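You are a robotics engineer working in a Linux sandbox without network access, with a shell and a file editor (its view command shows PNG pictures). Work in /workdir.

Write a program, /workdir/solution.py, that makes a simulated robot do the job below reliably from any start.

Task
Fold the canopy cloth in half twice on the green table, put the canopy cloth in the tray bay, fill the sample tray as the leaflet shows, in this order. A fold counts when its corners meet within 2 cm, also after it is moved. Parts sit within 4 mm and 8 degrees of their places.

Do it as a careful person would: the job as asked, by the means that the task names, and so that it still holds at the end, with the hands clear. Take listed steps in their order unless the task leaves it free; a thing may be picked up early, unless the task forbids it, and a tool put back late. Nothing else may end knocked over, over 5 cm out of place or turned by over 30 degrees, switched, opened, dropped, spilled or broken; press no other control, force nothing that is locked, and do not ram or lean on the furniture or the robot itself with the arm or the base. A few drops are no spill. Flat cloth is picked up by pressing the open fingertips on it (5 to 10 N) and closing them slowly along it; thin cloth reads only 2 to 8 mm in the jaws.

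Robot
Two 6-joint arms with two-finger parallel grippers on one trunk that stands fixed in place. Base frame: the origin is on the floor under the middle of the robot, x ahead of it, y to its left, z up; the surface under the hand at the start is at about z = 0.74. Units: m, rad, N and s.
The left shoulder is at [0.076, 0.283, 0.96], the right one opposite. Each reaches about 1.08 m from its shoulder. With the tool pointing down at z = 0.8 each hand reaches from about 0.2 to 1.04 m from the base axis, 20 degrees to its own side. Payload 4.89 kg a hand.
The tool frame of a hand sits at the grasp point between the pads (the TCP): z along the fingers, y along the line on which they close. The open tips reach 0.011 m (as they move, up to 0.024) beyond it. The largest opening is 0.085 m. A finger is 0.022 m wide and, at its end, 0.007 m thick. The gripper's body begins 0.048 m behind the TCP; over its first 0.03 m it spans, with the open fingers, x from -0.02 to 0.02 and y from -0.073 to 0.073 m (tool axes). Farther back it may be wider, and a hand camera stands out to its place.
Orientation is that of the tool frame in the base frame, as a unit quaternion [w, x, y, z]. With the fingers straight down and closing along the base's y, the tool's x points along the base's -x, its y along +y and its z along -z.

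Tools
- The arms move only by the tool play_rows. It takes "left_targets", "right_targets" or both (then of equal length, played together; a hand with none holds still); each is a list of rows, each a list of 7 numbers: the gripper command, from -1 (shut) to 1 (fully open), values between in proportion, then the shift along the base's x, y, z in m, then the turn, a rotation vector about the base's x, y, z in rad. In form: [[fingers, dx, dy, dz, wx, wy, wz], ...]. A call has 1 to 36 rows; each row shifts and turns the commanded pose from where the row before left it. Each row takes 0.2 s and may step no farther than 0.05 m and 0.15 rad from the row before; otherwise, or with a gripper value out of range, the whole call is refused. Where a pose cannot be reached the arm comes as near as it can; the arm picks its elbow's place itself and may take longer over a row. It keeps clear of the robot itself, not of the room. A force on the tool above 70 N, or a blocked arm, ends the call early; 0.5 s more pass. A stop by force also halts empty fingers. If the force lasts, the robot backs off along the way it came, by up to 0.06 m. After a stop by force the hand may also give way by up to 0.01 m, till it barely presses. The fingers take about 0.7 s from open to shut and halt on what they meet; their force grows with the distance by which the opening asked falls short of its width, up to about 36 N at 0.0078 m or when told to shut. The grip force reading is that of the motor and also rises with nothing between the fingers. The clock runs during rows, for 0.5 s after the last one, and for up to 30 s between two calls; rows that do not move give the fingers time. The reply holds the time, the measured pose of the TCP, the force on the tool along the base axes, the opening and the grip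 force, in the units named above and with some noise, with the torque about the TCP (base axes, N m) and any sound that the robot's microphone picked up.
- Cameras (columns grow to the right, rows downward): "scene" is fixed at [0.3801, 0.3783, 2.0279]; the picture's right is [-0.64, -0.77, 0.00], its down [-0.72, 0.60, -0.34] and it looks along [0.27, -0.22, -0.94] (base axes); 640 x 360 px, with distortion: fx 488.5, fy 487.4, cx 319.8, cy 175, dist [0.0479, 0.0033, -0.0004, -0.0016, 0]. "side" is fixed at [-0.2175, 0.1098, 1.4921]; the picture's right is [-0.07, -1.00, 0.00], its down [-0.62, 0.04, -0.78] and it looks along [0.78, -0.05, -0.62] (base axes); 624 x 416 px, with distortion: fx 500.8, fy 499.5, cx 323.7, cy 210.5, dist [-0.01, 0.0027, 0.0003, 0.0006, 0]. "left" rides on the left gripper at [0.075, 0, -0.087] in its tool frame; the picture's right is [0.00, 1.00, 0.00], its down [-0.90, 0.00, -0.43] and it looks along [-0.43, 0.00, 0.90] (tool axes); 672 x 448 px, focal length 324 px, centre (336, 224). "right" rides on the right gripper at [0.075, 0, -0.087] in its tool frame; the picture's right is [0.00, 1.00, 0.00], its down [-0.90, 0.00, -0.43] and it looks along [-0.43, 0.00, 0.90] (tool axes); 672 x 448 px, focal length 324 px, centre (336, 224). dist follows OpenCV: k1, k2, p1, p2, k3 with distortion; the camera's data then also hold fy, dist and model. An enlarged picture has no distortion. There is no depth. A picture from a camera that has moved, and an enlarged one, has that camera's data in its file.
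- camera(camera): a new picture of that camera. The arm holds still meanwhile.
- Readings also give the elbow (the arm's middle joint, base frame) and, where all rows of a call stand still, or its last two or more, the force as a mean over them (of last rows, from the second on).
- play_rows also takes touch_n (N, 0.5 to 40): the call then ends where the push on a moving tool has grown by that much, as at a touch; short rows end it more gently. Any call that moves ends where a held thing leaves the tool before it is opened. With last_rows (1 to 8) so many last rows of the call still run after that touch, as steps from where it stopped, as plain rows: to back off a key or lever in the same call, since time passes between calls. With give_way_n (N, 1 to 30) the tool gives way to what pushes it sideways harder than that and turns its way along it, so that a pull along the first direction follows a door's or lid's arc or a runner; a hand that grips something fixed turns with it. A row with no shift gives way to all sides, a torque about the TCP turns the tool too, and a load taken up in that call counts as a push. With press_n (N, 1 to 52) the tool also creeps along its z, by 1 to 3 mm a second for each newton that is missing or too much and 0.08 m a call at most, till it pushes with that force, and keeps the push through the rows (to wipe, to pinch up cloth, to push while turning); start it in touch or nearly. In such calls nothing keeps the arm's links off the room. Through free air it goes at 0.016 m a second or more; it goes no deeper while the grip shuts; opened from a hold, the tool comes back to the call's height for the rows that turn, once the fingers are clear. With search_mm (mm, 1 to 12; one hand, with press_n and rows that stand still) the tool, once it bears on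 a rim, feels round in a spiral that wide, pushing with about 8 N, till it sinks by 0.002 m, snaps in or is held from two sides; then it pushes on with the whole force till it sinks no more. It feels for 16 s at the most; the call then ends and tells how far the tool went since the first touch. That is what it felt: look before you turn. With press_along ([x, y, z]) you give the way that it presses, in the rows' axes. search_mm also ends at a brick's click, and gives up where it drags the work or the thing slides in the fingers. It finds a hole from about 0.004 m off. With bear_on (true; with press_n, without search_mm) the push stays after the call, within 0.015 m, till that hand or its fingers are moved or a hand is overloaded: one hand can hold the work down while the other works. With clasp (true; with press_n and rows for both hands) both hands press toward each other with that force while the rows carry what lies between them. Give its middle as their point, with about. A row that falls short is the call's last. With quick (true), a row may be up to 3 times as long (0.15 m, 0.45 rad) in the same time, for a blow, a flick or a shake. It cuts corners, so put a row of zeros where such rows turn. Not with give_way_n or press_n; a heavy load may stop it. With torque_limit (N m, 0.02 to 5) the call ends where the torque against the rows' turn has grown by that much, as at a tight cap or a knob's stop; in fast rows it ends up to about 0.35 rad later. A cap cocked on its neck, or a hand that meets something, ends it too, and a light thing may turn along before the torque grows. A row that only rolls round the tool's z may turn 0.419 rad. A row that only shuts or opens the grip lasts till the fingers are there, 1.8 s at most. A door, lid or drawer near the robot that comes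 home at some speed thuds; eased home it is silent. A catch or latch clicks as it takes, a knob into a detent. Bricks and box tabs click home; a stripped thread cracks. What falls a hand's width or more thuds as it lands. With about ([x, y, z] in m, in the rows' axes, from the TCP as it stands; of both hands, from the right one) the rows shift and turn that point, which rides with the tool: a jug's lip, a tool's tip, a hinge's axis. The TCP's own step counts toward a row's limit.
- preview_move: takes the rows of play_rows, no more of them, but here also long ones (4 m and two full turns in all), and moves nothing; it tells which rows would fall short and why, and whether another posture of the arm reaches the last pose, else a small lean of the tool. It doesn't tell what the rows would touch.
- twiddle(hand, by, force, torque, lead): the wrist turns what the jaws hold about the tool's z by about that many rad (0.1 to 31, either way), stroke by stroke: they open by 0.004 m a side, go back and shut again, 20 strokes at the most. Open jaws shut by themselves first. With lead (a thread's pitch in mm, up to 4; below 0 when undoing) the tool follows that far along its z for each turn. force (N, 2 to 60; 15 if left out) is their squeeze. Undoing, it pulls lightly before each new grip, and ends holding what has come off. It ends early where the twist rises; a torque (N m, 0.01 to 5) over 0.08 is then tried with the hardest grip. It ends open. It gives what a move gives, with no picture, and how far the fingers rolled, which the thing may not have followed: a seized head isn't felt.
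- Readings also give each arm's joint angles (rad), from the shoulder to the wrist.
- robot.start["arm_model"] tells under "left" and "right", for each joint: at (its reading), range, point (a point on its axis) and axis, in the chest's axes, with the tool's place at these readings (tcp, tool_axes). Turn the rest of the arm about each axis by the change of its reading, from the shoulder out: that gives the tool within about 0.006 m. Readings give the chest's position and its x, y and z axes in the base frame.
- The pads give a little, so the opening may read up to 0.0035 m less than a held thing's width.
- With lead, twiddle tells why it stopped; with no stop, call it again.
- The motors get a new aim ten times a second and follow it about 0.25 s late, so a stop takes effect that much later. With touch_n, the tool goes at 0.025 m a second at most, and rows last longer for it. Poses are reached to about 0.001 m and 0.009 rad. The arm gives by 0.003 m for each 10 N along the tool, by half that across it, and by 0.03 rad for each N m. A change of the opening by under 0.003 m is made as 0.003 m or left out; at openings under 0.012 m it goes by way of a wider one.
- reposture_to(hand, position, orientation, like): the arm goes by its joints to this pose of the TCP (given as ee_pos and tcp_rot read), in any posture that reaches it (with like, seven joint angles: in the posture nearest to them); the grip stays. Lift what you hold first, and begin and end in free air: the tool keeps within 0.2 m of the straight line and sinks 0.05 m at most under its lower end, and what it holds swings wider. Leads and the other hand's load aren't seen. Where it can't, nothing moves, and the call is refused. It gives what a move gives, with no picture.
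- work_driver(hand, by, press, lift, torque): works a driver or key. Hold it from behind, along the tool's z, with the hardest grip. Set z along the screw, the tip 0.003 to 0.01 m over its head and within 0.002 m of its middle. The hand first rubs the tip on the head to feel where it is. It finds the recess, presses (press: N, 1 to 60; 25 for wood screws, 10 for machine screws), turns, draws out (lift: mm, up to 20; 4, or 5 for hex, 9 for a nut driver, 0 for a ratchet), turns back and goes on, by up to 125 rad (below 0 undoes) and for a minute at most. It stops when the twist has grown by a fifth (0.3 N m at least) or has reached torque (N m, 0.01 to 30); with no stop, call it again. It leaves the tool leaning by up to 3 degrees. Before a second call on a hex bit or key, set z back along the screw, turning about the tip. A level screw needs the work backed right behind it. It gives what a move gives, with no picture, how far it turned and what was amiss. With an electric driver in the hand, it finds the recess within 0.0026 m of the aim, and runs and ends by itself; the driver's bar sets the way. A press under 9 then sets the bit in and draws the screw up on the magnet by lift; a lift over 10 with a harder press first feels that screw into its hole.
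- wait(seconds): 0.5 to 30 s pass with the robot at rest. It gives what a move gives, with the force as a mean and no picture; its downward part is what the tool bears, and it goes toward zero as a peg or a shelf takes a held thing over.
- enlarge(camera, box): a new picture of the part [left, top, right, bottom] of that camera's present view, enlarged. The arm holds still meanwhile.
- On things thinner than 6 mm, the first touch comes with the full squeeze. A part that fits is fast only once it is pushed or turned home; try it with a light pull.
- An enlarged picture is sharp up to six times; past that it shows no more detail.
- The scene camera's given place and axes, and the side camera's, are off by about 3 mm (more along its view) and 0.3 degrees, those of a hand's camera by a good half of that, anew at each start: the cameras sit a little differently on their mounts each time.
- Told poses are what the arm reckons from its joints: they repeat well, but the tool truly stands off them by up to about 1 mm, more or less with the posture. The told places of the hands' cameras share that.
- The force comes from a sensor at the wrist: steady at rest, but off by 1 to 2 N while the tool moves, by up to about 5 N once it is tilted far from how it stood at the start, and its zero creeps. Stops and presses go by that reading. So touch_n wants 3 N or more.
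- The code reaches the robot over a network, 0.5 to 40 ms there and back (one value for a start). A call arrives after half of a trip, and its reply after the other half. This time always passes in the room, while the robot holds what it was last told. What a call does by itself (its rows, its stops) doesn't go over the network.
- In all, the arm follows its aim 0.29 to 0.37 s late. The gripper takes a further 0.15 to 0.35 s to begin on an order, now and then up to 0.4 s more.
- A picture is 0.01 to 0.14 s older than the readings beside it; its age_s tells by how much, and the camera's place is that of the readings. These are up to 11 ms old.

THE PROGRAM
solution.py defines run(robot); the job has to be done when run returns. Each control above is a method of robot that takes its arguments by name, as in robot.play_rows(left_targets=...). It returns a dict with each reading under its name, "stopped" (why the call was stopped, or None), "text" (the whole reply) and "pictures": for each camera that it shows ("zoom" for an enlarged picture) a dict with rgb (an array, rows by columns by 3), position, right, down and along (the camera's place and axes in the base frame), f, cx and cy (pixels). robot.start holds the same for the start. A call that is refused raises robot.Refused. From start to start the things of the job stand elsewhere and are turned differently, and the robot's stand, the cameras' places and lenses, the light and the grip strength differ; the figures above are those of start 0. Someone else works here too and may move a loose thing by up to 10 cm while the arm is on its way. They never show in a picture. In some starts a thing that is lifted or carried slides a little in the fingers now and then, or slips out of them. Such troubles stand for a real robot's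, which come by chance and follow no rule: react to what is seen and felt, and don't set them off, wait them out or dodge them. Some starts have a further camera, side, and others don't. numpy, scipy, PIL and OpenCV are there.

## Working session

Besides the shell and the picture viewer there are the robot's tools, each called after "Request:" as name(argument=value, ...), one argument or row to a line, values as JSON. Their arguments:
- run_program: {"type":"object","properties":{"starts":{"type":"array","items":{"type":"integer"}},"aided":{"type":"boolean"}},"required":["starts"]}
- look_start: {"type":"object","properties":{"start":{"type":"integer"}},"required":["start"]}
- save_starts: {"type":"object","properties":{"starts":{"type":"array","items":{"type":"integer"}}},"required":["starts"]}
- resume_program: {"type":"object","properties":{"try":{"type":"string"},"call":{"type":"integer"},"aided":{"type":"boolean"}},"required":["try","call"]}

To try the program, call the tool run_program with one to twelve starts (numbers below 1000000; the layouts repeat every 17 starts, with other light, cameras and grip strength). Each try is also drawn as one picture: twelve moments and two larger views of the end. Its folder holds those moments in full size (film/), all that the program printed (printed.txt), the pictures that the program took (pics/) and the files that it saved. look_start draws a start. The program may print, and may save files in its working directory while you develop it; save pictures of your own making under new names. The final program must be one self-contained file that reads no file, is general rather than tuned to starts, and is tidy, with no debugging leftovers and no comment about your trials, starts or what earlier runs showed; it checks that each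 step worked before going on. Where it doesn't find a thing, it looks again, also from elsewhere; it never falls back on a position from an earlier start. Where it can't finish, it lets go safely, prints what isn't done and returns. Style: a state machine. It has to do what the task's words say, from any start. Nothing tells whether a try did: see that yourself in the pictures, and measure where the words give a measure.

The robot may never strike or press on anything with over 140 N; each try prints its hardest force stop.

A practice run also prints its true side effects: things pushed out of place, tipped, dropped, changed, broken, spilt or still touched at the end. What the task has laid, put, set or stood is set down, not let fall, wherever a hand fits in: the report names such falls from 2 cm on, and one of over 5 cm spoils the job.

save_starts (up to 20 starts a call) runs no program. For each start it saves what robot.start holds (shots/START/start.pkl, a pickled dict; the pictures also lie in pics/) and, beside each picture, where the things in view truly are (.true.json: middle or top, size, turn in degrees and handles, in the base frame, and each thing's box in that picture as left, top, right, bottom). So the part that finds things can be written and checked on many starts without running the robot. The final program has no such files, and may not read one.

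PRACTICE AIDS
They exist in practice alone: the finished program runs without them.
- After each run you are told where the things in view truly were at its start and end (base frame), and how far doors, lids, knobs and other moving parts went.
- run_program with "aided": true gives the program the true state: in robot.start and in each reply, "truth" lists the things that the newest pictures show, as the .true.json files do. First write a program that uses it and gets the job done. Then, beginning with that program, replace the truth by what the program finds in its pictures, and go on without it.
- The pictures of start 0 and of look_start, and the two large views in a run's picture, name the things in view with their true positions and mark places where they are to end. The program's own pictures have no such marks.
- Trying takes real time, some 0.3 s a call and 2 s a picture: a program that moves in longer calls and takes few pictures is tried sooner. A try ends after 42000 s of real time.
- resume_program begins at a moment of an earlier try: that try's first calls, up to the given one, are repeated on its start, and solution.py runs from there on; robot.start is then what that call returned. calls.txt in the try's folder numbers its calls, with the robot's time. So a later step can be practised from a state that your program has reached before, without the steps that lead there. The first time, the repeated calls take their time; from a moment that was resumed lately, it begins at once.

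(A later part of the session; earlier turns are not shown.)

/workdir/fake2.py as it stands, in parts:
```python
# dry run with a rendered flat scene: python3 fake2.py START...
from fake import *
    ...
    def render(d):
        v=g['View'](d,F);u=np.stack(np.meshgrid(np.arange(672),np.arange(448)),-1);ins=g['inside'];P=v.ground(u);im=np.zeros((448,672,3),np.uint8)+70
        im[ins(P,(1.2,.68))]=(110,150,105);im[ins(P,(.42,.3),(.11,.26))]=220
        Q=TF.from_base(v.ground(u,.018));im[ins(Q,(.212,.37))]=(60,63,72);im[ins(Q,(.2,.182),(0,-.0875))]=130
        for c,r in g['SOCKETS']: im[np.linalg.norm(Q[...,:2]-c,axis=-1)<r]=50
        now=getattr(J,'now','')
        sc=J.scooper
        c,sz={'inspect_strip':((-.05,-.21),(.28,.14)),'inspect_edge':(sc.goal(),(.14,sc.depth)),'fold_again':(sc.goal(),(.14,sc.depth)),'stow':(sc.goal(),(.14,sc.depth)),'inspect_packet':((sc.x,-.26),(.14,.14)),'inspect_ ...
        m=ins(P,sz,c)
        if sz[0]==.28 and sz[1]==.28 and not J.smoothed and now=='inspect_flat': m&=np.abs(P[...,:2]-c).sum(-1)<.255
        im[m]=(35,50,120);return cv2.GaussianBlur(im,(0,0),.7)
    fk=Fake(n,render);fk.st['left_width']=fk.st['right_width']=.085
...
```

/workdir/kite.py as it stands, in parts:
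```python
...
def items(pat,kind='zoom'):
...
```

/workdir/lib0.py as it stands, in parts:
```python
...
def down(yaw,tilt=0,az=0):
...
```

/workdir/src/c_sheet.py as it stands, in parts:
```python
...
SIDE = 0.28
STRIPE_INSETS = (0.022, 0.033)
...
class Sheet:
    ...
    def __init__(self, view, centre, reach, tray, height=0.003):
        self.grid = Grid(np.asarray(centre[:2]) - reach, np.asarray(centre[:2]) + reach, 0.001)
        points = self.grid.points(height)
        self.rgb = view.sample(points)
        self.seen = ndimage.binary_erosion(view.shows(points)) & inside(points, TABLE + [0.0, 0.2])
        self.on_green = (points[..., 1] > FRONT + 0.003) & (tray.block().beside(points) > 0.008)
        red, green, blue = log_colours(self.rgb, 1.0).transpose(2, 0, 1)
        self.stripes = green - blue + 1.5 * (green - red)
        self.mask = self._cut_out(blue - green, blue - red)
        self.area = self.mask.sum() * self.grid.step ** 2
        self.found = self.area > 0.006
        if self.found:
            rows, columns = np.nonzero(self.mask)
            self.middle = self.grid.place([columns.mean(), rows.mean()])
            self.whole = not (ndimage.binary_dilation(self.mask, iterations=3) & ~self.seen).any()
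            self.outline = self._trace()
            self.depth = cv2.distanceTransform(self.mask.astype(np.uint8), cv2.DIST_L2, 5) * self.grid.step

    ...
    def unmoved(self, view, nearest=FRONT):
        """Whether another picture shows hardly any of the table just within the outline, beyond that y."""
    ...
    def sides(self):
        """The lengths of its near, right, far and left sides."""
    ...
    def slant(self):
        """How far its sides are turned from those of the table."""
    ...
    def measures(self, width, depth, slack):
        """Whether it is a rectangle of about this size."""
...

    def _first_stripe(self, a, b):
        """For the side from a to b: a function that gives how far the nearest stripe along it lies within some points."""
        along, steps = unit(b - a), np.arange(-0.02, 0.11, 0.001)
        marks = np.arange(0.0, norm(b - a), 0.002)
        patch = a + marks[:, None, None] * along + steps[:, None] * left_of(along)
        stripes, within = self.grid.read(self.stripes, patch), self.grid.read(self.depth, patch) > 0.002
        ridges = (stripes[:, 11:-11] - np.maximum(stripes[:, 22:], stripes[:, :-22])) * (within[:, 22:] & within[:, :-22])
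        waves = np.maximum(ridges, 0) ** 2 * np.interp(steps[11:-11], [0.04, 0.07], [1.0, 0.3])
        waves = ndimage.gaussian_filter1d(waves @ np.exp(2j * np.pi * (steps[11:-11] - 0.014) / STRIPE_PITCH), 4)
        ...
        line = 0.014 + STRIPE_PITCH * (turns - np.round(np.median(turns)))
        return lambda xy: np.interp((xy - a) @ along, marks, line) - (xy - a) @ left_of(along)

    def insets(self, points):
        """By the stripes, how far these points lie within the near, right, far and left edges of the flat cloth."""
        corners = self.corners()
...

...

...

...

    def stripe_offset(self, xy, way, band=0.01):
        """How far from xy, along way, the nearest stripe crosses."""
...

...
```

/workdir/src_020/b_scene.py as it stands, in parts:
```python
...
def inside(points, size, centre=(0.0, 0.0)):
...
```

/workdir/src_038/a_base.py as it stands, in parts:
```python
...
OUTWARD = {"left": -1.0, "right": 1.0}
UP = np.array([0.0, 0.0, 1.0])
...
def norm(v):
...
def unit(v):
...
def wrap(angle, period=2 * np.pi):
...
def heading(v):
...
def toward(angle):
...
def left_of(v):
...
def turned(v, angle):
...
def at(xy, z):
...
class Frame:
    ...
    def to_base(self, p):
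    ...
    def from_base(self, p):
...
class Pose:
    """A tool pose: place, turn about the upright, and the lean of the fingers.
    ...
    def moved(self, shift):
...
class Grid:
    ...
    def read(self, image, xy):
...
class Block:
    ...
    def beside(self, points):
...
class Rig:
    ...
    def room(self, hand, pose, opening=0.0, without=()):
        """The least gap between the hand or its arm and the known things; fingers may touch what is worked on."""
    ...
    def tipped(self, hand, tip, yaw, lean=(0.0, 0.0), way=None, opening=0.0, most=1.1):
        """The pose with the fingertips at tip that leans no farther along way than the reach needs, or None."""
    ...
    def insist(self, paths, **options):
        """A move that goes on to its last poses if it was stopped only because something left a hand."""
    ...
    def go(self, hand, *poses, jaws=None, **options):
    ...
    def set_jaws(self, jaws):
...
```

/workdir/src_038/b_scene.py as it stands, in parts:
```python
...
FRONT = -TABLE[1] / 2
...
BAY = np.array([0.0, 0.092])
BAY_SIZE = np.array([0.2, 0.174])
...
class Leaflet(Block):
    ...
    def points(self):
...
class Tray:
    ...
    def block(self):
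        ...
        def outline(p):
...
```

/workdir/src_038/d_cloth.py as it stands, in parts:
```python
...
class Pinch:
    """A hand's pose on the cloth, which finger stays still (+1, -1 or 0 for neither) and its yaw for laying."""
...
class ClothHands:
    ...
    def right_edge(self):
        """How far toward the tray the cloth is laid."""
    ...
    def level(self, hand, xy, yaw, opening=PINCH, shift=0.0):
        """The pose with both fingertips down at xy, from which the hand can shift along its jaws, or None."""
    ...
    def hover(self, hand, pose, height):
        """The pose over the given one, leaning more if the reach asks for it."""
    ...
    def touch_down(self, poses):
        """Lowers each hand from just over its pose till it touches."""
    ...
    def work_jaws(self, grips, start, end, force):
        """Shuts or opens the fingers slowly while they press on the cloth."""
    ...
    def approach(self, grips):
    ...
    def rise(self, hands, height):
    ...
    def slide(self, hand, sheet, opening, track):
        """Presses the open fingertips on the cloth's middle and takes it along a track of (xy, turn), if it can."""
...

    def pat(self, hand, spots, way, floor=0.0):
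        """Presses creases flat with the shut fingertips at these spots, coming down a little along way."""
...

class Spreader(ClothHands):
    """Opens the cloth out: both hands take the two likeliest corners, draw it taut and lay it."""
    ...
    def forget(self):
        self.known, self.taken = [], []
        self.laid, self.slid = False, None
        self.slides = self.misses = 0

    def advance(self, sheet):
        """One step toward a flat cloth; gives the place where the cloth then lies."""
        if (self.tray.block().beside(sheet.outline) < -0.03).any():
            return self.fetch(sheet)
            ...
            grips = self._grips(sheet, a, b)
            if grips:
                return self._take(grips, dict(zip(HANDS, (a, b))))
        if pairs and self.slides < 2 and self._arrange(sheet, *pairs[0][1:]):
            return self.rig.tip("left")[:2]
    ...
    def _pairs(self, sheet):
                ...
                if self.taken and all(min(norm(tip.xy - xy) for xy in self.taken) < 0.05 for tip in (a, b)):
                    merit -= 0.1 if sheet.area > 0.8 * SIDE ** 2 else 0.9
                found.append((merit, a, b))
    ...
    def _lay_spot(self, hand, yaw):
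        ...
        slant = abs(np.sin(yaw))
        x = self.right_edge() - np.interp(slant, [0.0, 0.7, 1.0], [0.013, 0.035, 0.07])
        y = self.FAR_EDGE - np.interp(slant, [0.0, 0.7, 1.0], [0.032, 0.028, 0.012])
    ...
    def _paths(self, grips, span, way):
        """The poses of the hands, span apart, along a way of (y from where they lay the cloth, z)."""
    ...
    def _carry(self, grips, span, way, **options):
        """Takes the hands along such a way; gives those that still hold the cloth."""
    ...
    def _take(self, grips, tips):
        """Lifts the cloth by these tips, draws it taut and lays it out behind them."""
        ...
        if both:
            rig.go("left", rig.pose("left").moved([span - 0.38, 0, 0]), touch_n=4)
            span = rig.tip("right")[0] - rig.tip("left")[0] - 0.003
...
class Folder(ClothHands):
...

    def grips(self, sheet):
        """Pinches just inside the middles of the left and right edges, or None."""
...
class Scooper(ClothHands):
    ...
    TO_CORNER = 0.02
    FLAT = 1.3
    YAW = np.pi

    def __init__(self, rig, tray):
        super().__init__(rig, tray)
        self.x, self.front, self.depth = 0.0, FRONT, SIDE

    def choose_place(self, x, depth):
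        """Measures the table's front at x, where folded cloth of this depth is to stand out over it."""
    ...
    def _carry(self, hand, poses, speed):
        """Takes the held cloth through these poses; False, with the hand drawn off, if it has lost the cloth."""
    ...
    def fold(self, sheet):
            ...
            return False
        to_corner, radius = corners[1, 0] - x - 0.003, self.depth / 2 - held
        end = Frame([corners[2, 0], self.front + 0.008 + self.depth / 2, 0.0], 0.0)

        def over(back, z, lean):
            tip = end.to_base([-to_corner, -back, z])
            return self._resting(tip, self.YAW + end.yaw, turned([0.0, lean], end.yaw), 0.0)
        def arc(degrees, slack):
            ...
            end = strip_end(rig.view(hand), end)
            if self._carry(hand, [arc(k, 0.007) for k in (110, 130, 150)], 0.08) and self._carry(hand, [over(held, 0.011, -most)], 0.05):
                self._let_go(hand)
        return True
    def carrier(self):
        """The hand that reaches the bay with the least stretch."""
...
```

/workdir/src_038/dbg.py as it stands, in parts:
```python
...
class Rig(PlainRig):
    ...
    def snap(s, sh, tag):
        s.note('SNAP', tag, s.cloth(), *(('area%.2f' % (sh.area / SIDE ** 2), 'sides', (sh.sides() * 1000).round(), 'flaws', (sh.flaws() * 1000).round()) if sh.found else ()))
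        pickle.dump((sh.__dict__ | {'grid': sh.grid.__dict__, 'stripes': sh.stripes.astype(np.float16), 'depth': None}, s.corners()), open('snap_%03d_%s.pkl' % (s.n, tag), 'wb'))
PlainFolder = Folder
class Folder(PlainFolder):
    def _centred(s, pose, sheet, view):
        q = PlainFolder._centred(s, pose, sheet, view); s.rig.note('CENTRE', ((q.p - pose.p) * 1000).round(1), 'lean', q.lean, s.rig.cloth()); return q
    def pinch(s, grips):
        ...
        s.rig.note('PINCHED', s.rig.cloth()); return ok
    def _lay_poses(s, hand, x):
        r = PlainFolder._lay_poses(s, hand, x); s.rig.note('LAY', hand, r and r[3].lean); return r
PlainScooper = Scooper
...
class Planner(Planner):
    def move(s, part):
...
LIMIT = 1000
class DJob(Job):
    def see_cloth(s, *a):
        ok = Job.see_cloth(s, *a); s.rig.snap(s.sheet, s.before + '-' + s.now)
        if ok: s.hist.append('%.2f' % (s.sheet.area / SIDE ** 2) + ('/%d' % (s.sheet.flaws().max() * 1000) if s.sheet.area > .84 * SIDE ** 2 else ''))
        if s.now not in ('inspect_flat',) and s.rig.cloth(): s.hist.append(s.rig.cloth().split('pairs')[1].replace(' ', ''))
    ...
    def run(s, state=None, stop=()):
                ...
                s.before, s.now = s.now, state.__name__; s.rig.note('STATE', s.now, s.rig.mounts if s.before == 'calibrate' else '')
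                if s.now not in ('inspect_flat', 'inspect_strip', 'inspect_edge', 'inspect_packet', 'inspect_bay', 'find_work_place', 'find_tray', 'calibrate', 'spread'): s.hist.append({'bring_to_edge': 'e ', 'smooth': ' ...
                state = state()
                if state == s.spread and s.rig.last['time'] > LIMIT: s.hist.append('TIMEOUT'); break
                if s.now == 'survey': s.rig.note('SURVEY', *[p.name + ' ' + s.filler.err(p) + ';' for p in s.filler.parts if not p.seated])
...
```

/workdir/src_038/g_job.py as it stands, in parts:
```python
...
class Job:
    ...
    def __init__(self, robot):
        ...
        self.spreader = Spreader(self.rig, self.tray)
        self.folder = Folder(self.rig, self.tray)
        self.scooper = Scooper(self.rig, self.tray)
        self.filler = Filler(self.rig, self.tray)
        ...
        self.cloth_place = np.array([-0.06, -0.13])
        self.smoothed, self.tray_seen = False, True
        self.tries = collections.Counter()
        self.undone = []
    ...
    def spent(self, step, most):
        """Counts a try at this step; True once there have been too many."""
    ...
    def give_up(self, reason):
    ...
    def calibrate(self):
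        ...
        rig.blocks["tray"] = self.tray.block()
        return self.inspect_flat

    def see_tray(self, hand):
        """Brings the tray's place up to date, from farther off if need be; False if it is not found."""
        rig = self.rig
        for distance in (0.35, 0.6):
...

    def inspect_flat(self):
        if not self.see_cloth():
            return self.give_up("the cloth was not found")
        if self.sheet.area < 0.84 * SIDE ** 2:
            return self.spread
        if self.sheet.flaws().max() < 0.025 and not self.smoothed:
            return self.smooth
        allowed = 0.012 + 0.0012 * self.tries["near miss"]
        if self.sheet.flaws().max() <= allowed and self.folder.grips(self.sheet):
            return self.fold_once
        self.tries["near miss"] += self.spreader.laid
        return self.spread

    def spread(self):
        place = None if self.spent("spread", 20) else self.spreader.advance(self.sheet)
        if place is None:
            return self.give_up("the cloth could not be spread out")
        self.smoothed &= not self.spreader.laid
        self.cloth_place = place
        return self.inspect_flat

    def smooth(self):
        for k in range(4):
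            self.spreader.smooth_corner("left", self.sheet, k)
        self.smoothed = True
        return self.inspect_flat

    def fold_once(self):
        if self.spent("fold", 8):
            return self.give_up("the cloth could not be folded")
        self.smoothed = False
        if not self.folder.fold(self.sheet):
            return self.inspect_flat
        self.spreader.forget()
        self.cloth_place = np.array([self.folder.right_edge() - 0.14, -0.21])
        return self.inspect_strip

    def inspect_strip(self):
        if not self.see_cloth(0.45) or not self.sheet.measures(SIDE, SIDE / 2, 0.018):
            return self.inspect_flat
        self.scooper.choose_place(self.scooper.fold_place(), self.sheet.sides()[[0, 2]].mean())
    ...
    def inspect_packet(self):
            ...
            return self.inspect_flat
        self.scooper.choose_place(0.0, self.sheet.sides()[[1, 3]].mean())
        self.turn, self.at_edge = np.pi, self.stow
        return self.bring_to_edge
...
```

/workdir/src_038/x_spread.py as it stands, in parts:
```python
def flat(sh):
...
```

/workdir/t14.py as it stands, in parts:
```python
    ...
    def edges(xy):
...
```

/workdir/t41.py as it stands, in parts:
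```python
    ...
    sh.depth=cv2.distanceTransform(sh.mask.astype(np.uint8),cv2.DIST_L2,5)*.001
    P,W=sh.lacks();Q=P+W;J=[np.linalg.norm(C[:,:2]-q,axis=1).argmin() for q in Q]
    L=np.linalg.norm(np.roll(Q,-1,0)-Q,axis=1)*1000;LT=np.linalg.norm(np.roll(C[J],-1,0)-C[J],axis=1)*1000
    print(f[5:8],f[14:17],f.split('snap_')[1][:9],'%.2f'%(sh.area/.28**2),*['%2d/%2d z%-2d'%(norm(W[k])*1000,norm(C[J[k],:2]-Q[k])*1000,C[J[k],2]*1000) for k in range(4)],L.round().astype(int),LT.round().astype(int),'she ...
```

```bash
cd /workdir && grep -n "^BAY\|^TRAY\|^PLATE\|^FRONT\|^TABLE" src/b_scene.py && python3 - <<'EOF'
p='src/c_sheet.py';s=open(p).read()
a=s.index('    def insets(self, points):');b=s.index('    def stripe_offset')
s=s[:a]+'''    def _shortfalls(self):
        """The ways from each point of the outline to where the stripes put the near, right, far and left edges."""
        corners = self.corners()
        ends = list(zip(corners, np.roll(corners, -1, 0)))
        stripes = [self._first_stripe(a, b) for a, b in ends]
        beyond = [stripe(self.outline) for stripe in stripes]
        margins = [np.percentile(out[np.abs(out - stripe((a + b) / 2)) < 0.015], 75) for out, stripe, (a, b) in zip(beyond, stripes, ends)]

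        def doubt(k):
            """How unlikely it is that side k has the narrow margin and the opposite side the wide one."""
            missing = np.subtract(STRIPE_INSETS, [margins[k], margins[k - 2]])
            return np.sqrt(np.abs(missing) * np.where(missing < 0, 3, 1)).sum()

        return np.array([np.outer(np.maximum(STRIPE_INSETS[int(doubt(k) > doubt(k - 2))] - beyond[k], 0), left_of(unit(a - b)))
                         for k, (a, b) in enumerate(ends)])

    def lacks(self, k):
        """(point of the outline, way from it to the flat cloth's outline) at corner k, then along its two edges."""
        corners, ways = self.corners(), self._shortfalls()
        j = np.linalg.norm(ways[k] + ways[k - 1], axis=1).argmin()
        found = [(self.outline[j], ways[k, j] + ways[k - 1, j])]
        for share, (side, end) in itertools.product((0.16, 0.3, 0.44), ((k, k - 3), (k - 1, k - 1))):
            j = np.linalg.norm(self.outline - corners[k] - share * (corners[end] - corners[k]), axis=1).argmin()
            found.append((self.outline[j], ways[side, j]))
        return found

    def flaws(self):
        """How far each corner falls short of that of the cloth laid flat."""
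        ways = self._shortfalls()
        return np.linalg.norm(ways + np.roll(ways, 1, 0), axis=-1).min(1)

'''+s[b:]
s=s.replace('''out[np.abs(out - stripe((a + b) / 2)) < 0.015], 75) for out, stripe, (a, b) in zip(beyond, stripes, ends)]''','''np.sort(out)[-250:], 75) for out in beyond]''')
s=s.replace('''        stripes = [self._first_stripe(a, b) for a, b in ends]
        beyond = [stripe(self.outline) for stripe in stripes]
''','''        beyond = [self._beyond_stripe(a, b) for a, b in ends]
''')
s=s.replace('''    def _first_stripe(self, a, b):
        """For the side from a to b: a function that gives how far the nearest stripe along it lies within some points."""''','''    def _beyond_stripe(self, a, b):
        """How far each point of the outline lies beyond the last stripe along the side from a to b."""''')
s=s.replace('''        return lambda xy: np.interp((xy - a) @ along, marks, line) - (xy - a) @ left_of(along)''','''        return np.interp((self.outline - a) @ along, marks, line) - (self.outline - a) @ left_of(along)''')
open(p,'w').write(s)

p='src/d_cloth.py';s=open(p).read()
a=s.index('    def pat(self, hand');b=s.index('class Spreader')
s=s[:a]+'''
class Smoother(ClothHands):
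    """Opens and flattens edges and corners that are curled or turned over."""

    def _across(self, hand, xy, way):
        """The handiest yaw at which the jaws close along way."""
        bearing = self.rig.bearing(hand, at(xy, 0))
        return bearing + wrap(heading(way) + np.pi / 2 - bearing, np.pi)

    def _pat(self, hand, spots, way, travel, floor=0.0):
        """Presses the shut fingertips on these spots, going that far along way as they come down."""
        rig = self.rig
        poses = [rig.tipped(hand, at(xy, floor), self._across(hand, spots[0], way), most=0.8) for xy in spots]
        poses = [(pose.moved(at(-travel * way, 0.022)), pose) for pose in poses if pose]
        poses = [pair for pair in poses if min(rig.room(hand, pose, without=["tray"] * (floor > 0)) for pose in pair) > 0.002]
        for k, (over, pose) in enumerate(poses):
            rig.go(hand, rig.pose(hand).moved(0.022 * UP) if k else self.hover(hand, over, 0.05), over, jaws=0.0)
            rig.go(hand, pose.moved(0.002 * UP), pose.moved(-0.004 * UP), touch_n=4)
        if poses:
            self.rise([hand], 0.07)

    def _brush(self, hand, end, way, length):
        """One fingertip holds the cloth down while the other brushes along way to end, just over it."""
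        rig, yaw = self.rig, self._across(hand, end, way)
        steady = -np.sign(way @ left_of(toward(yaw)))
        pose = self.level(hand, end - length * way, yaw, 0.0, -steady * length / 2)
        openings = [opening for opening in np.arange(min(length, 0.08), 0.03, -0.005).round(3)
                    if pose and rig.room(hand, pose.moved(at(opening / 2 * way, 0)), opening) > 0.003]
        if openings:
            pose = Pose(pose.p, yaw, pose.lean + 0.04 * way)
            rig.go(hand, self.hover(hand, pose, 0.05), pose.moved(0.012 * UP), jaws=0.0)
            self.touch_down({hand: pose})
            self.work_jaws({hand: Pinch(pose, steady)}, 0.0, openings[0], 5)
            self.rise([hand], 0.05)

    @staticmethod
    def _corner(sheet, k):
        """A place on the outline at the corner that a fingertip covers, the way outward and what is lacking."""
        xy, lack = sheet.lacks(k)[0]
        aside = left_of(unit(lack))
        return xy + 0.014 * (unit(sheet.middle - xy) @ aside) * aside, unit(lack), norm(lack)

    def press_in(self, sheet, k):
        """Flattens a corner that is curled down."""
        xy, way, lack = self._corner(sheet, k)
        travel = float(np.interp(lack, [0.006, 0.01], [0.0, 0.02]))
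        self._pat("left", [xy - (0.004 + 0.5 * travel) * way], -way, travel)

    def pat_out(self, sheet, k):
        """Flattens a corner that is curled up."""
        xy, way, lack = self._corner(sheet, k)
        self._pat("left", [xy - 0.015 * way, xy + (lack - 0.006) * way], way, 0.012)

    def brush_out(self, sheet, k):
        """Opens a corner that is turned over on top, and its edges."""
        hems = [(xy, unit(lack), norm(lack)) for xy, lack in sheet.lacks(k)[1:] if norm(lack) > 0.009]
        for xy, way, lack in [self._corner(sheet, k)] + hems:
            self._brush("left", xy + lack * way, way, max(2 * lack + 0.022, 0.05))

    def pat_packet(self, hand, sheet, k, floor=0.0):
        """Flattens the open end of the packet, toward its open corner k."""
        corners = sheet.corners()
        along = unit(corners[k - 3] - corners[k])
        spots = corners[k] + turned([(0.065, 0.012), (0.038, 0.012), (0.02, 0.028), (0.008, 0.008)], heading(along))
        if floor:
            spots = [xy for xy in spots if inside(self.tray.frame.from_base(at(xy, 0)), BAY_SIZE - 0.036, BAY)]
        self._pat(hand, spots, -left_of(along), 0.008, floor)


'''+s[b:]
s=s.replace('''        if (self.tray.block().beside(sheet.outline) < -0.03).any():''','''        if self.tray.block().beside(sheet.middle) < 0.03:''')
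s=s.replace('[0.013, 0.035, 0.07]','[0.025, 0.04, 0.07]')

a=s.index('    def grips(self, sheet):');b=s.index('    def _centred')
s=s[:a]+'''    def grips(self, sheet, share=0.5):
        """Pinches just inside the left and right edges, at this share of the way from the near edge, or None."""
        a, b, c, d = sheet.corners()
        spots = {"left": a + share * (d - a), "right": b + share * (c - b)}
        line = spots["right"] - spots["left"]
        poses = {hand: self.level(hand, xy - self.INSET * OUTWARD[hand] * unit(line), heading(line) + self.YAWS[hand])
                 for hand, xy in spots.items()}
        if abs(heading(line)) > 0.4 or not all(poses.values()):
            return None
        return {hand: Pinch(pose) for hand, pose in poses.items()}

    def in_place(self, sheet):
        """Whether the flat cloth lies within reach, clear of the tray and of the table's front."""
        clear = self.tray.block().beside(sheet.outline).min() > 0.015 and sheet.outline[:, 1].min() > FRONT + 0.012
        return clear and abs(sheet.slant()) < 0.25 and bool(self.grips(sheet))

    def centre(self, sheet):
        goal = np.array([self.right_edge() - 0.005 - SIDE / 2, -0.165])
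        return self.slide("left", sheet, 0.075, [(goal + sheet.middle - sheet.corners().mean(0), -sheet.slant())])

    def fold(self, sheet, share=0.5):
        """Turns this share of the cloth, from its near edge, under the rest; False if it was not lifted."""
        rig, grips = self.rig, self.grips(sheet, share)
        width = sheet.sides()[[0, 2]] @ [1 - share, share]
        right = self.right_edge() - self.INSET
        xs = {"left": right - width + 2 * self.INSET + 0.003, "right": right}
        paths = {hand: self._lay_poses(hand, x, 2 * share) for hand, x in xs.items()}
        if not grips or not all(paths.values()):
            return False
        self.approach(grips)
        for hand, grip in grips.items():
            view = rig.view(hand)
            if not sheet.unmoved(view):
                return False
            if share == 0.5:
                grip.pose = self._centred(grip.pose, sheet, view)
        if not self.pinch(grips):
            return False
        rig.move({hand: [self.hover(hand, rig.pose(hand), share * SIDE + 0.015), path[0]] for hand, path in paths.items()}, speed=0.12)
        rig.move({hand: path[1:-1] for hand, path in paths.items()}, speed=0.09)
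        rig.set_jaws({hand: 0.025 for hand in grips})
        rig.insist({hand: [path[-1], self.hover(hand, path[-1], 0.1)] for hand, path in paths.items()}, speed=0.12)
        return True

    def _lay_poses(self, hand, x, scale):
        """The hand's way along -y, tipping the ridge over as far as reach and room allow, or None."""
        rig, yaw = self.rig, self.YAWS[hand]
        way = [(-0.02, 0.15, 0.2), (-0.03, 0.137, 0.2), (-0.13, 0.117, 0.4), (-0.18, 0.092, 0.55), (-0.225, 0.05, 0.7),
               (-0.27, 0.008, 0.8), (-0.305, 0.04, 0.8)]
        for most in np.arange(0.8, 0.05, -0.05):
            poses = [rig.tipped(hand, [x, y, scale * z], yaw, (0.0, min(lean, most)), most=0.55 * scale) for y, z, lean in way]
            if all(pose and rig.room(hand, pose, 0.025) > 0.002 for pose in poses):
                return poses
        return None

'''+s[b:]

s=s.replace('''        def over(back, z, lean):
            tip = end.to_base([-to_corner, -back, z])''','''        def over(back, z, lean, aside=0.0):
            tip = end.to_base([aside - to_corner, -back, z])''')
s=s.replace('to_corner, radius = corners[1, 0] - x - 0.003, self.depth / 2 - held','to_corner, radius = corners[1, 0] - x - 0.005, self.depth / 2 - held')
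s=s.replace('''            if self._carry(hand, [arc(k, 0.007) for k in (110, 130, 150)], 0.08) and self._carry(hand, [over(held, 0.011, -most)], 0.05):
''','''            landing = [over(held + back, z, -min(lean, most), aside) for back, z, lean, aside in self.LANDING]
            if self._carry(hand, landing[:3], 0.08) and self._carry(hand, landing[3:], 0.05):
''')
s=s.replace('''    FLAT = 1.3
    YAW = np.pi
''','''    FLAT = 1.3
    YAW = np.pi
    # The turned end comes down steeply, so that its free corners don't droop, and from their side, so that they trail.
    LANDING = [(0.086, 0.109, 0.2, 0.004), (0.053, 0.087, 0.2, 0.009), (0.031, 0.055, 0.25, 0.013),
               (0.016, 0.028, 0.35, 0.01), (0.007, 0.015, 0.6, 0.004), (0.003, 0.011, 0.9, 0.0)]
''')
open(p,'w').write(s)

p='src/g_job.py';s=open(p).read()
a=s.index('    def inspect_flat(self):');b=s.index('    def inspect_strip')
s=s[:a]+'''    def inspect_flat(self):
        if not self.see_cloth():
            return self.give_up("the cloth was not found")
        sheet = self.sheet
        if sheet.area < 0.84 * SIDE ** 2 or sheet.flaws().max() > 0.04 and not self.spent("big flap", 1):
            return self.spread
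        if not self.folder.in_place(sheet):
            return self.centre
        due = [(self.treated[k], k) for k, flaw in enumerate(sheet.flaws()) if flaw > 0.006]
        if due and min(due)[0] < len(self.remedies):
            self.corner = min(due)[1]
            return self.smooth
        if sheet.flaws().max() > 0.008 + 0.0015 * max(self.tries["turn over"] - 1, 0):
            return self.turn_over
        return self.fold_once if sheet.measures(SIDE, SIDE, 0.02) else self.spread

    def spread(self):
        place = None if self.spent("spread", 45) else self.spreader.advance(self.sheet)
        if place is None:
            return self.give_up("the cloth could not be spread out")
        self.treated.clear()
        self.cloth_place = place
        return self.inspect_flat

    def centre(self):
        self.treated["slides"] += 1
        if self.treated["slides"] > 5 or not self.folder.centre(self.sheet):
            return self.spread
        self.cloth_place = self.rig.tip("left")[:2]
        return self.inspect_flat

    def smooth(self):
        self.remedies[self.treated[self.corner]](self.sheet, self.corner)
        self.treated[self.corner] += 1
        return self.inspect_flat

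    def turn_over(self):
        """Brings what is tucked under to the top: the longer part is folded under, and its corners are spread next."""
        if self.spent("turn over", 8):
            return self.give_up("the cloth could not be laid flat")
        if self.folder.fold(self.sheet, 0.64):
            self.spreader.forget()
            self.cloth_place = np.array([self.folder.right_edge() - 0.14, -0.19])
        return self.inspect_flat

    def fold_once(self):
        if self.spent("fold", 8):
            return self.give_up("the cloth could not be folded")
        self.treated.clear()
        if not self.folder.fold(self.sheet):
            return self.inspect_flat
        self.spreader.forget()
        self.cloth_place = np.array([self.folder.right_edge() - 0.14, -0.21])
        return self.inspect_strip

'''+s[b:]
s=s.replace('''        self.smoothed, self.tray_seen = False, True
''','''        self.remedies = (self.smoother.press_in, self.smoother.brush_out, self.smoother.pat_out, self.smoother.brush_out)
        self.corner, self.treated = 0, collections.Counter()
        self.tray_seen = True
''')
s=s.replace('''        self.folder = Folder(self.rig, self.tray)
''','''        self.smoother = Smoother(self.rig, self.tray)
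        self.folder = Folder(self.rig, self.tray)
''')
s=s.replace('''        self.scooper.choose_place(0.0, self.sheet.sides()[[1, 3]].mean())
''','''        self.smoother.pat_packet("left", self.sheet, 2)
        self.see_cloth(0.35)
        self.scooper.choose_place(0.0, self.sheet.sides()[[1, 3]].mean())
''')
s=s.replace('''            return self.inspect_flat
        return self.survey
''','''            return self.inspect_flat
        self.smoother.pat_packet(self.scooper.carrier(), self.sheet, 0, BAY_FLOOR)
        self.see_cloth(0.35, self.scooper.carrier())
        return self.survey
''')
open(p,'w').write(s)
p='src/dbg.py';s=open(p).read()
s=s.replace('''    def _lay_poses(s, hand, x):
        r = PlainFolder._lay_poses(s, hand, x);''','''    def _lay_poses(s, hand, x, scale):
        r = PlainFolder._lay_poses(s, hand, x, scale);''')
s=s.replace("'smooth': 'i ',","'smooth': 'ibob'[s.treated[s.corner] % 4] + str(s.corner), 'centre': 'c ', 'turn_over': 'FLIP',")
s=s.replace("""('/%d' % (s.sheet.flaws().max() * 1000) if""","""('/' + ','.join('%d' % round(f * 1000) for f in s.sheet.flaws()) if""")
s=s.replace("'flaws', (sh.flaws() * 1000).round()) if sh.found","'flaws', (sh.flaws() * 1000).round() if sh.area > .84 * SIDE ** 2 else '') if sh.found")
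open(p,'w').write(s)
EOF
sed -n 1,30p src/b_scene.py
```

```text
5:TABLE_HEIGHT = 0.74
6:TABLE = np.array([1.2, 0.68])
7:FRONT = -TABLE[1] / 2
8:TRAY = np.array([0.212, 0.37])
10:BAY = np.array([0.0, 0.092])
11:BAY_SIZE = np.array([0.2, 0.174])


# ---------------------------------------------------------------- seeing the table and the tray

TABLE_HEIGHT = 0.74
TABLE = np.array([1.2, 0.68])
FRONT = -TABLE[1] / 2
TRAY = np.array([0.212, 0.37])
RIM, PLATE, FLOOR = 0.024, 0.018, 0.005
BAY = np.array([0.0, 0.092])
BAY_SIZE = np.array([0.2, 0.174])
SOCKETS = [(np.array([x, y]), width / 2)
           for y, widths in ((-0.023, (0.041, 0.041)), (-0.083, (0.031, 0.0364)), (-0.143, (0.02, 0.025)))
           for x, width in zip((-0.075, -0.025, 0.025, 0.075), widths + widths[::-1])]


def log_colours(rgb, blur=0.0):
    rgb = rgb.astype(np.float32)
    return np.log((cv2.GaussianBlur(rgb, (0, 0), blur) if blur else rgb) + 4)


def greenness(rgb):
    """About 1 on the table's own colour, 0 on anything else."""
    red, green, blue = log_colours(rgb, 0.7).transpose(2, 0, 1)
    excess = green - np.maximum(red, blue)
    level = np.median(excess[excess > 0.1]) if (excess > 0.1).any() else 1.0
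    return np.clip(excess / level, 0, 1).astype(np.float32)


def brightness(rgb):
```

```bash
cd /workdir && python3 - <<'EOF'
p='src/g_job.py';s=open(p).read()
s=s.replace('BAY_FLOOR','FLOOR')
s=s.replace('''if sheet.area < 0.84 * SIDE ** 2 or sheet.flaws().max() > 0.04 and not self.spent("big flap", 1):''','''if not sheet.open or self.spreader.slid or sheet.flaws().max() > 0.04 and not self.spreader.stalled:''')
open(p,'w').write(s)
p='src/c_sheet.py';s=open(p).read()
s=s.replace('''        self.found = self.area > 0.006
''','''        self.found, self.open = self.area > 0.006, self.area > 0.84 * SIDE ** 2
''')
open(p,'w').write(s)
p='src/d_cloth.py';s=open(p).read()
s=s.replace('''        self.laid, self.slid = False, None
        self.slides''','''        self.laid, self.slid, self.stalled = False, None, False
        self.slides''')
s=s.replace('''            if grips:
                return self._take(grips, dict''','''            if grips:
                self.stalled = sheet.open
                return self._take(grips, dict''')
s=s.replace('0.1 if sheet.area > 0.8 * SIDE ** 2 else 0.9','0.1 if sheet.open and not self.stalled else 0.9')
open(p,'w').write(s)
p='t41.py';s=open(p).read()
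s=s.replace("P,W=sh.lacks();","P,W=map(np.array,zip(*[sh.lacks(k)[0] for k in range(4)]));H=[sum(norm(w)>.009 for _,w in sh.lacks(k)[1:]) for k in range(4)];assert np.allclose(sh.flaws(),np.linalg.norm(W,axis=1));").replace("L.round().astype(int),","H,L.round().astype(int),")
open(p,'w').write(s)
p='fake2.py';s=open(p).read()
s=s.replace("""        if sz[0]==.28 and sz[1]==.28 and not J.smoothed and now=='inspect_flat': m&=np.abs(P[...,:2]-c).sum(-1)<.255
        im[m]=(35,50,120)""","""        if sz[0]==.28 and sz[1]==.28 and not J.tries['turn over'] and now=='inspect_flat': m&=np.abs(P[...,:2]-c).sum(-1)<.255
        im[m]=(35,50,120);im[m&(np.abs((P[...,:2]-c+np.array(sz)/2-.022+.028)%.056-.028)<.006).any(-1)]=(70,115,175)""")
open(p,'w').write(s)
EOF
echo 'def run(robot):
    DJob(robot).run(stop=("survey",))' > src/x_cloth.py
./build.sh a_base.py b_scene.py c_sheet.py d_cloth.py e_parts.py f_fill.py g_job.py dbg.py x_cloth.py; python3 t41.py '037*' | cut -c1-130 | awk 'NR%2==0'; python3 fake2.py 0 5 4 2>&1 | cut -c1-900
```

```text
037 309 116_smoot 1.01  0/ 2 z5   3/ 1 z1   3/ 2 z5   3/ 1 z4  [0, 0, 0, 0] [278 281 282 282] [280 279 278 282] shear4
037 311 234_smoot 0.94  4/ 2 z1  17/20 z19  2/ 2 z3   3/ 2 z1  [0, 0, 0, 0] [276 267 278 280] [256 262 279 279] shear-29
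037 311 305_smoot 0.96  3/ 1 z1   9/11 z15  3/ 1 z1   3/ 3 z1  [0, 0, 0, 0] [281 277 276 278] [269 273 274 279] shear-26
037 312 215_smoot 0.93 26/26 z1   1/ 0 z1   2/ 0 z4  12/18 z1  [3, 0, 0, 2] [281 282 278 285] [266 282 274 245] shear-9
037 312 287_smoot 0.93 30/52 z1   1/ 1 z1   3/ 4 z3  12/19 z1  [3, 0, 0, 2] [282 284 279 285] [231 285 276 266] shear-9
037 312 359_smoot 0.94 29/51 z1   1/ 1 z1   2/ 3 z2  12/19 z1  [3, 0, 0, 2] [282 284 278 285] [231 286 275 265] shear-11
037 312 431_smoot 0.93 32/54 z1   1/ 1 z1   2/ 2 z2  11/17 z1  [3, 0, 0, 4] [281 285 281 285] [228 286 280 268] shear-10
037 312 507_smoot 0.93 28/51 z1   1/ 1 z1   2/ 3 z2  12/20 z1  [3, 0, 0, 4] [281 284 279 282] [231 286 278 262] shear-13
037 313 112_smoot 1.00  3/ 2 z7   2/ 0 z7   3/ 1 z1   8/ 7 z1  [0, 0, 0, 0] [280 284 282 284] [279 282 274 284] shear-9
037 314 172_sprea 0.98 11/ 8 z1   8/ 7 z7   6/ 9 z11  4/ 2 z5  [0, 0, 0, 0] [278 280 281 279] [267 268 272 272] shear0
037 315 072_sprea 0.97  4/ 1 z6   3/ 2 z8  19/17 z2  11/21 z1  [0, 0, 1, 0] [282 275 280 280] [279 256 274 258] shear-8
037 316 082_sprea 0.95 12/ 9 z1   8/ 7 z15  4/ 4 z3   6/ 7 z2  [1, 0, 0, 0] [280 277 277 270] [267 269 275 258] shear5
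037 316 158_sprea 1.00  9/ 5 z2   4/ 3 z11  1/ 1 z4   3/ 1 z1  [0, 0, 0, 0] [282 281 284 281] [274 278 283 277] shear6
037 317 076_sprea 0.94 12/16 z6   5/ 4 z11 13/15 z6  13/20 z1  [0, 0, 0, 0] [277 276 269 280] [262 260 247 254] shear-15
037 317 152_sprea 0.98  6/ 5 z12  2/ 1 z8   6/ 9 z9  10/ 7 z1  [0, 0, 0, 0] [281 284 278 278] [275 278 263 271] shear-9
037 318 107_sprea 0.97 32/43 z1   2/ 1 z1   4/ 1 z1   3/ 1 z1  [1, 0, 0, 0] [277 279 283 276] [232 279 280 270] shear9
037 318 151_sprea 0.97 30/43 z2   2/ 1 z1   3/ 1 z1   4/ 1 z1  [1, 0, 0, 0] [278 279 282 278] [234 280 279 272] shear5
037 318 195_sprea 0.97 30/43 z2   2/ 1 z1   4/ 2 z2   4/ 1 z1  [1, 0, 0, 0] [277 279 282 277] [234 279 279 270] shear6
037 318 239_sprea 0.97 29/42 z2   2/ 2 z1   4/ 4 z8   4/ 0 z1  [1, 0, 0, 0] [278 281 278 277] [234 280 273 272] shear4
037 318 283_sprea 0.97 30/42 z2   2/ 1 z1   2/ 3 z7   3/ 0 z1  [0, 0, 0, 0] [278 280 282 277] [235 279 278 270] shear5
037 318 327_sprea 0.96 30/41 z2   3/ 1 z1   2/ 2 z5   5/ 1 z1  [1, 0, 0, 0] [277 276 282 277] [235 275 278 271] shear7
037 318 371_sprea 0.97 30/42 z2   2/ 1 z1   3/ 2 z4   4/ 1 z2  [1, 0, 0, 0] [276 283 282 276] [233 283 277 269] shear2
037 319 110_sprea 0.99  2/ 0 z2  11/ 8 z1   3/ 5 z9   7/12 z15 [0, 0, 0, 0] [277 282 280 282] [274 274 269 270] shear-11
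037 320 178_sprea 0.91  4/ 2 z1   9/14 z21  4/ 3 z4   5/ 4 z5  [0, 0, 3, 0] [274 273 275 270] [260 272 273 265] shear-11
037 322 196_sprea 0.85  2/ 0 z5  23/22 z1  43/43 z1   3/ 2 z2  [0, 1, 6, 0] [276 279 274 276] [254 268 231 274] shear14
037 322 273_smoot 0.99  2/ 1 z1  11/17 z1   2/ 1 z1   2/ 2 z2  [0, 0, 0, 0] [280 281 280 283] [281 263 279 284] shear-8
start 0
   unreachable spread right [ 0.068 -0.053  0.038] [0.979 1.893 1.242]
   unreachable spread right [ 0.068 -0.053  0.03 ] [0.979 1.905 1.242]
   unreachable spread left [-0.219 -0.262  0.343] [ 0.991  1.244 -1.033]
   unreachable smooth left [-0.179 -0.046  0.045] [ 0.998  1.731 -1.475]
   unreachable smooth left [-0.173 -0.051  0.035] [ 0.988  1.845 -1.474]
0.66 s 0.66 s 0.98/18,17,17,17 P2 0.98/18,17,16,17 i0 0.98/18,17,16,17 i1 0.98/18,17,16,17 i2 0.98/18,17,16,17 i3 0.98/18,17,16,17 b0 0.98/18,17,16,17 b1 0.98/18,17,16,17 b2 0.98/18,17,16,17 b3 0.98/18,17,16,17 o0 0.98/18,17,16,17 o1 0.98/18,17,16,17 o2 0.98/18,17,16,17 o3 0.98/18,17,16,17 b0 0.98/18,17,16,17 b1 0.98/18,17,16,17 b2 0.98/18,17,16,17 b3 0.98/18,17,16,17 FLIP 0.99/2,1,1,1 fold_once 0.49 e 0.49 fold_again 0.25 0.25 e 0.24 stow 0.25 0.25
420 s 258 calls {'tray': [0.12, -0.31]}
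start 5
   unreachable spread left [-0.168 -0.061  0.038] [0.979 1.845 0.109]
   unreachable spread left [-0.168 -0.061  0.029] [0.979 1.859 0.109]
   unreachable spread left [-0.235 -0.262  0.344] [ 1.015  1.114 -1.125]
   unreachable smooth left [-0.179 -0.045  0.045] [ 0.991  1.808 -1.469]
   unreachable smooth left [-0.172 -0.05   0.035] [ 0.981  1.887 -1.468]
0.66 s 0.66 s 0.98/18,17,17,17 P2 0.98/18,17,17,17 i0 0.98/18,17,16,17 i1 0.98/18,17,16,17 i2 0.98/18,17,16,17 i3 0.98/18,17,16,17 b0 0.98/18,17,16,17 b1 0.98/18,17,16,17 b2 0.98/18,17,16,17 b3 0.98/18,17,16,17 o0 0.98/18,17,16,17 o1 0.98/18,17,16,17 o2 0.98/18,17,16,17 o3 0.98/18,17,16,17 b0 0.98/18,17,16,17 b1 0.98/18,17,16,17 b2 0.98/18,17,16,17 b3 0.98/18,17,16,17 FLIP 0.99/1,1,1,2 fold_once 0.49 e 0.49 fold_again 0.25 0.25 e 0.24 stow 0.25 0.25
423 s 258 calls {'tray': [0.12, -0.31]}
start 4
   unreachable inspect_bay right [ 0.175 -0.057  0.05 ] [0.987 1.647 1.261]
   unreachable inspect_bay right [ 0.175 -0.06   0.04 ] [0.983 1.688 1.26 ]
0.66 s 0.66 s 0.98/18,17,16,17 P2 0.97/18,17,17,17 i0 0.98/18,17,17,17 i1 0.98/18,17,17,17 i2 0.98/18,17,17,17 i3 0.98/18,17,17,17 b0 0.98/18,17,17,17 b1 0.98/18,17,17,17 b2 0.98/18,17,17,17 b3 0.98/18,17,17,17 o0 0.98/18,17,17,17 o1 0.98/18,17,17,17 o2 0.98/18,17,17,17 o3 0.98/18,17,17,17 b0 0.98/18,17,17,17 b1 0.98/18,17,17,17 b2 0.98/18,17,17,17 b3 0.98/18,17,17,17 FLIP 0.99/2,1,1,2 fold_once 0.50 e 0.49 fold_again 0.24 0.25 e 0.24 stow 0.25 0.25
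437 s 266 calls {'tray': [0.12, -0.3]}
```

```bash
cd /workdir && python3 - <<'EOF'
p='src/d_cloth.py';s=open(p).read()
s=s.replace('''rig.go("left", rig.pose("left").moved([span - 0.38, 0, 0]), touch_n=4)''','''rig.go("left", *[self._paths(grips, wide, self.LIFT)["left"][-1] for wide in np.linspace(span, 0.38, 5)[1:]], touch_n=4)''')
s=s.replace('''rig.pose(hand).moved(0.022 * UP) if k else self.hover(hand, over, 0.05)''','''self.hover(hand, rig.pose(hand), 0.022) if k else self.hover(hand, over, 0.05)''')
open(p,'w').write(s)
p='src/dbg.py';s=open(p).read()
s=s.replace("if state == s.spread and s.rig.last['time'] > LIMIT","if state in (s.spread, s.turn_over) and s.rig.last['time'] > LIMIT")
open(p,'w').write(s)
EOF
./build.sh a_base.py b_scene.py c_sheet.py d_cloth.py e_parts.py f_fill.py g_job.py dbg.py x_cloth.py; python3 fake2.py 0 5 22 4 2 6 2>&1 | cut -c1-200 | grep -v "^0.66"; grep -c "LAY.*None" tmp/notes.txt; python3 fake2.py 22 >/dev/null; grep "LAY" tmp/notes.txt; cp -r src src_039
```

```text
start 0
   unreachable spread right [ 0.068 -0.053  0.038] [0.979 1.893 1.242]
   unreachable spread right [ 0.068 -0.053  0.03 ] [0.979 1.905 1.242]
   unreachable smooth left [-0.179 -0.046  0.045] [ 0.998  1.731 -1.475]
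   unreachable smooth left [-0.173 -0.051  0.035] [ 0.988  1.845 -1.474]
420 s 258 calls {'tray': [0.12, -0.31]}
start 5
   unreachable spread left [-0.168 -0.061  0.038] [0.979 1.845 0.109]
   unreachable spread left [-0.168 -0.061  0.029] [0.979 1.859 0.109]
   unreachable smooth left [-0.179 -0.045  0.045] [ 0.991  1.808 -1.469]
   unreachable smooth left [-0.172 -0.05   0.035] [ 0.981  1.887 -1.468]
423 s 258 calls {'tray': [0.12, -0.31]}
start 22
   unreachable spread right [ 0.075 -0.055  0.038] [0.981 2.101 0.692]
   unreachable spread right [ 0.075 -0.055  0.03 ] [0.981 2.112 0.692]
   unreachable spread left [-0.153 -0.04   0.029] [ 0.979  1.856 -0.022]
   unreachable spread left [-0.153 -0.04   0.049] [ 0.981  1.823 -0.022]
   unreachable smooth left [-0.179 -0.039  0.045] [ 0.992  1.805 -1.476]
   unreachable smooth left [-0.172 -0.044  0.035] [ 0.982  1.884 -1.475]
424 s 258 calls {'tray': [0.12, -0.3]}
start 4
   unreachable inspect_bay right [ 0.175 -0.057  0.05 ] [0.987 1.647 1.261]
   unreachable inspect_bay right [ 0.175 -0.06   0.04 ] [0.983 1.688 1.26 ]
437 s 266 calls {'tray': [0.12, -0.3]}
start 2
   unreachable spread right [ 0.041 -0.047  0.029] [ 0.98   2.1   -0.921]
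   apart spread 0.03 [-0.15 -0.04  0.  ]
   unreachable spread right [ 0.041 -0.047  0.049] [ 0.98   2.075 -0.921]
   apart spread 0.03 [-0.15 -0.04  0.02]
   unreachable smooth left [ 0.08  -0.036  0.045] [0.991 1.674 1.054]
   unreachable smooth left [ 0.075 -0.042  0.035] [0.981 1.75  1.05 ]
437 s 266 calls {'tray': [0.12, -0.3]}
start 6
   unreachable smooth left [ 0.08  -0.046  0.045] [0.992 1.759 1.113]
   unreachable smooth left [ 0.074 -0.052  0.035] [0.982 1.837 1.109]
439 s 267 calls {'tray': [0.12, -0.31]}
0
143 241 LAY left [0.   0.55]
143 241 LAY right [-0.477  0.6  ]
161 272 LAY left [0.   0.55]
161 272 LAY right [-0.438  0.396]
```

```bash
cd /workdir && python3 - <<'EOF'
p='src/d_cloth.py';s=open(p).read()
a=s.index('        rig = self.rig\n        poses = [rig.tipped(hand, at(xy, floor)');b=s.index('        for k, (over, pose) in enumerate(poses):')
s=s[:a]+'''        rig, yaw, poses = self.rig, self._across(hand, spots[0], way), []
        for xy in spots:
            over = rig.tipped(hand, at(xy - travel * way, floor + 0.022), yaw, most=0.8)
            pose = over and rig.tipped(hand, at(xy, floor), yaw, over.lean, most=0.2)
            if pose and min(rig.room(hand, p, without=["tray"] * (floor > 0)) for p in (over, pose)) > 0.002:
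                poses.append((over, pose))
'''+s[b:]
s=s.replace('''        if floor:
            spots = [xy for xy in spots if inside(self.tray.frame.from_base(at(xy, 0)), BAY_SIZE - 0.036, BAY)]
        self._pat(''','''        if floor:
            room = BAY_SIZE / 2 - 0.018
            spots = [self.tray.place(np.clip(self.tray.frame.from_base(at(xy, 0))[:2], BAY - room, BAY + room))[:2] for xy in spots]
        self._pat(''')
open(p,'w').write(s)
EOF
./build.sh a_base.py b_scene.py c_sheet.py d_cloth.py e_parts.py f_fill.py g_job.py dbg.py x_cloth.py; python3 fake2.py 0 4 2>&1 | cut -c1-200 | grep -v "^0.66"; tail -22 tmp/notes.txt | cut -c1-100; rm -r src_039; cp -r src src_039
```

```text
start 0
   unreachable spread right [ 0.068 -0.053  0.038] [0.979 1.893 1.242]
   unreachable spread right [ 0.068 -0.053  0.03 ] [0.979 1.905 1.242]
420 s 258 calls {'tray': [0.12, -0.31]}
start 4
437 s 266 calls {'tray': [0.12, -0.3]}
255 424 SNAP stow-inspect_bay  area0.25 sides [139. 140. 139. 140.] flaws 
256 427 r [220. -73.  27.] F[0. 0. 0.] w4.0 []
256 427   ! 
257 428 r [220. -76.  17.] F[0. 0. 0.] w4.0 ['touch_n']
257 428   ! 
258 429 r [193. -73.  27.] F[0. 0. 0.] w4.0 []
258 429   ! 
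259 430 r [193. -76.  17.] F[0. 0. 0.] w4.0 ['touch_n']
259 430   ! 
260 430 r [175. -57.  27.] F[0. 0. 0.] w4.0 []
260 430   ! 
261 431 r [175. -60.  17.] F[0. 0. 0.] w4.0 ['touch_n']
261 431   ! 
262 432 r [163. -77.  27.] F[0. 0. 0.] w4.0 []
262 432   ! 
263 433 r [163. -80.  17.] F[0. 0. 0.] w4.0 ['touch_n']
263 433   ! 
264 434 r [163. -80.  87.] F[0. 0. 0.] w4.0 []
264 434   ! 
265 437 r [234. -47. 244.] F[0. 0. 0.] w85.0 []
265 437   ! 
266 437 SNAP stow-inspect_bay  area0.25 sides [139. 139. 139. 140.] flaws 
```

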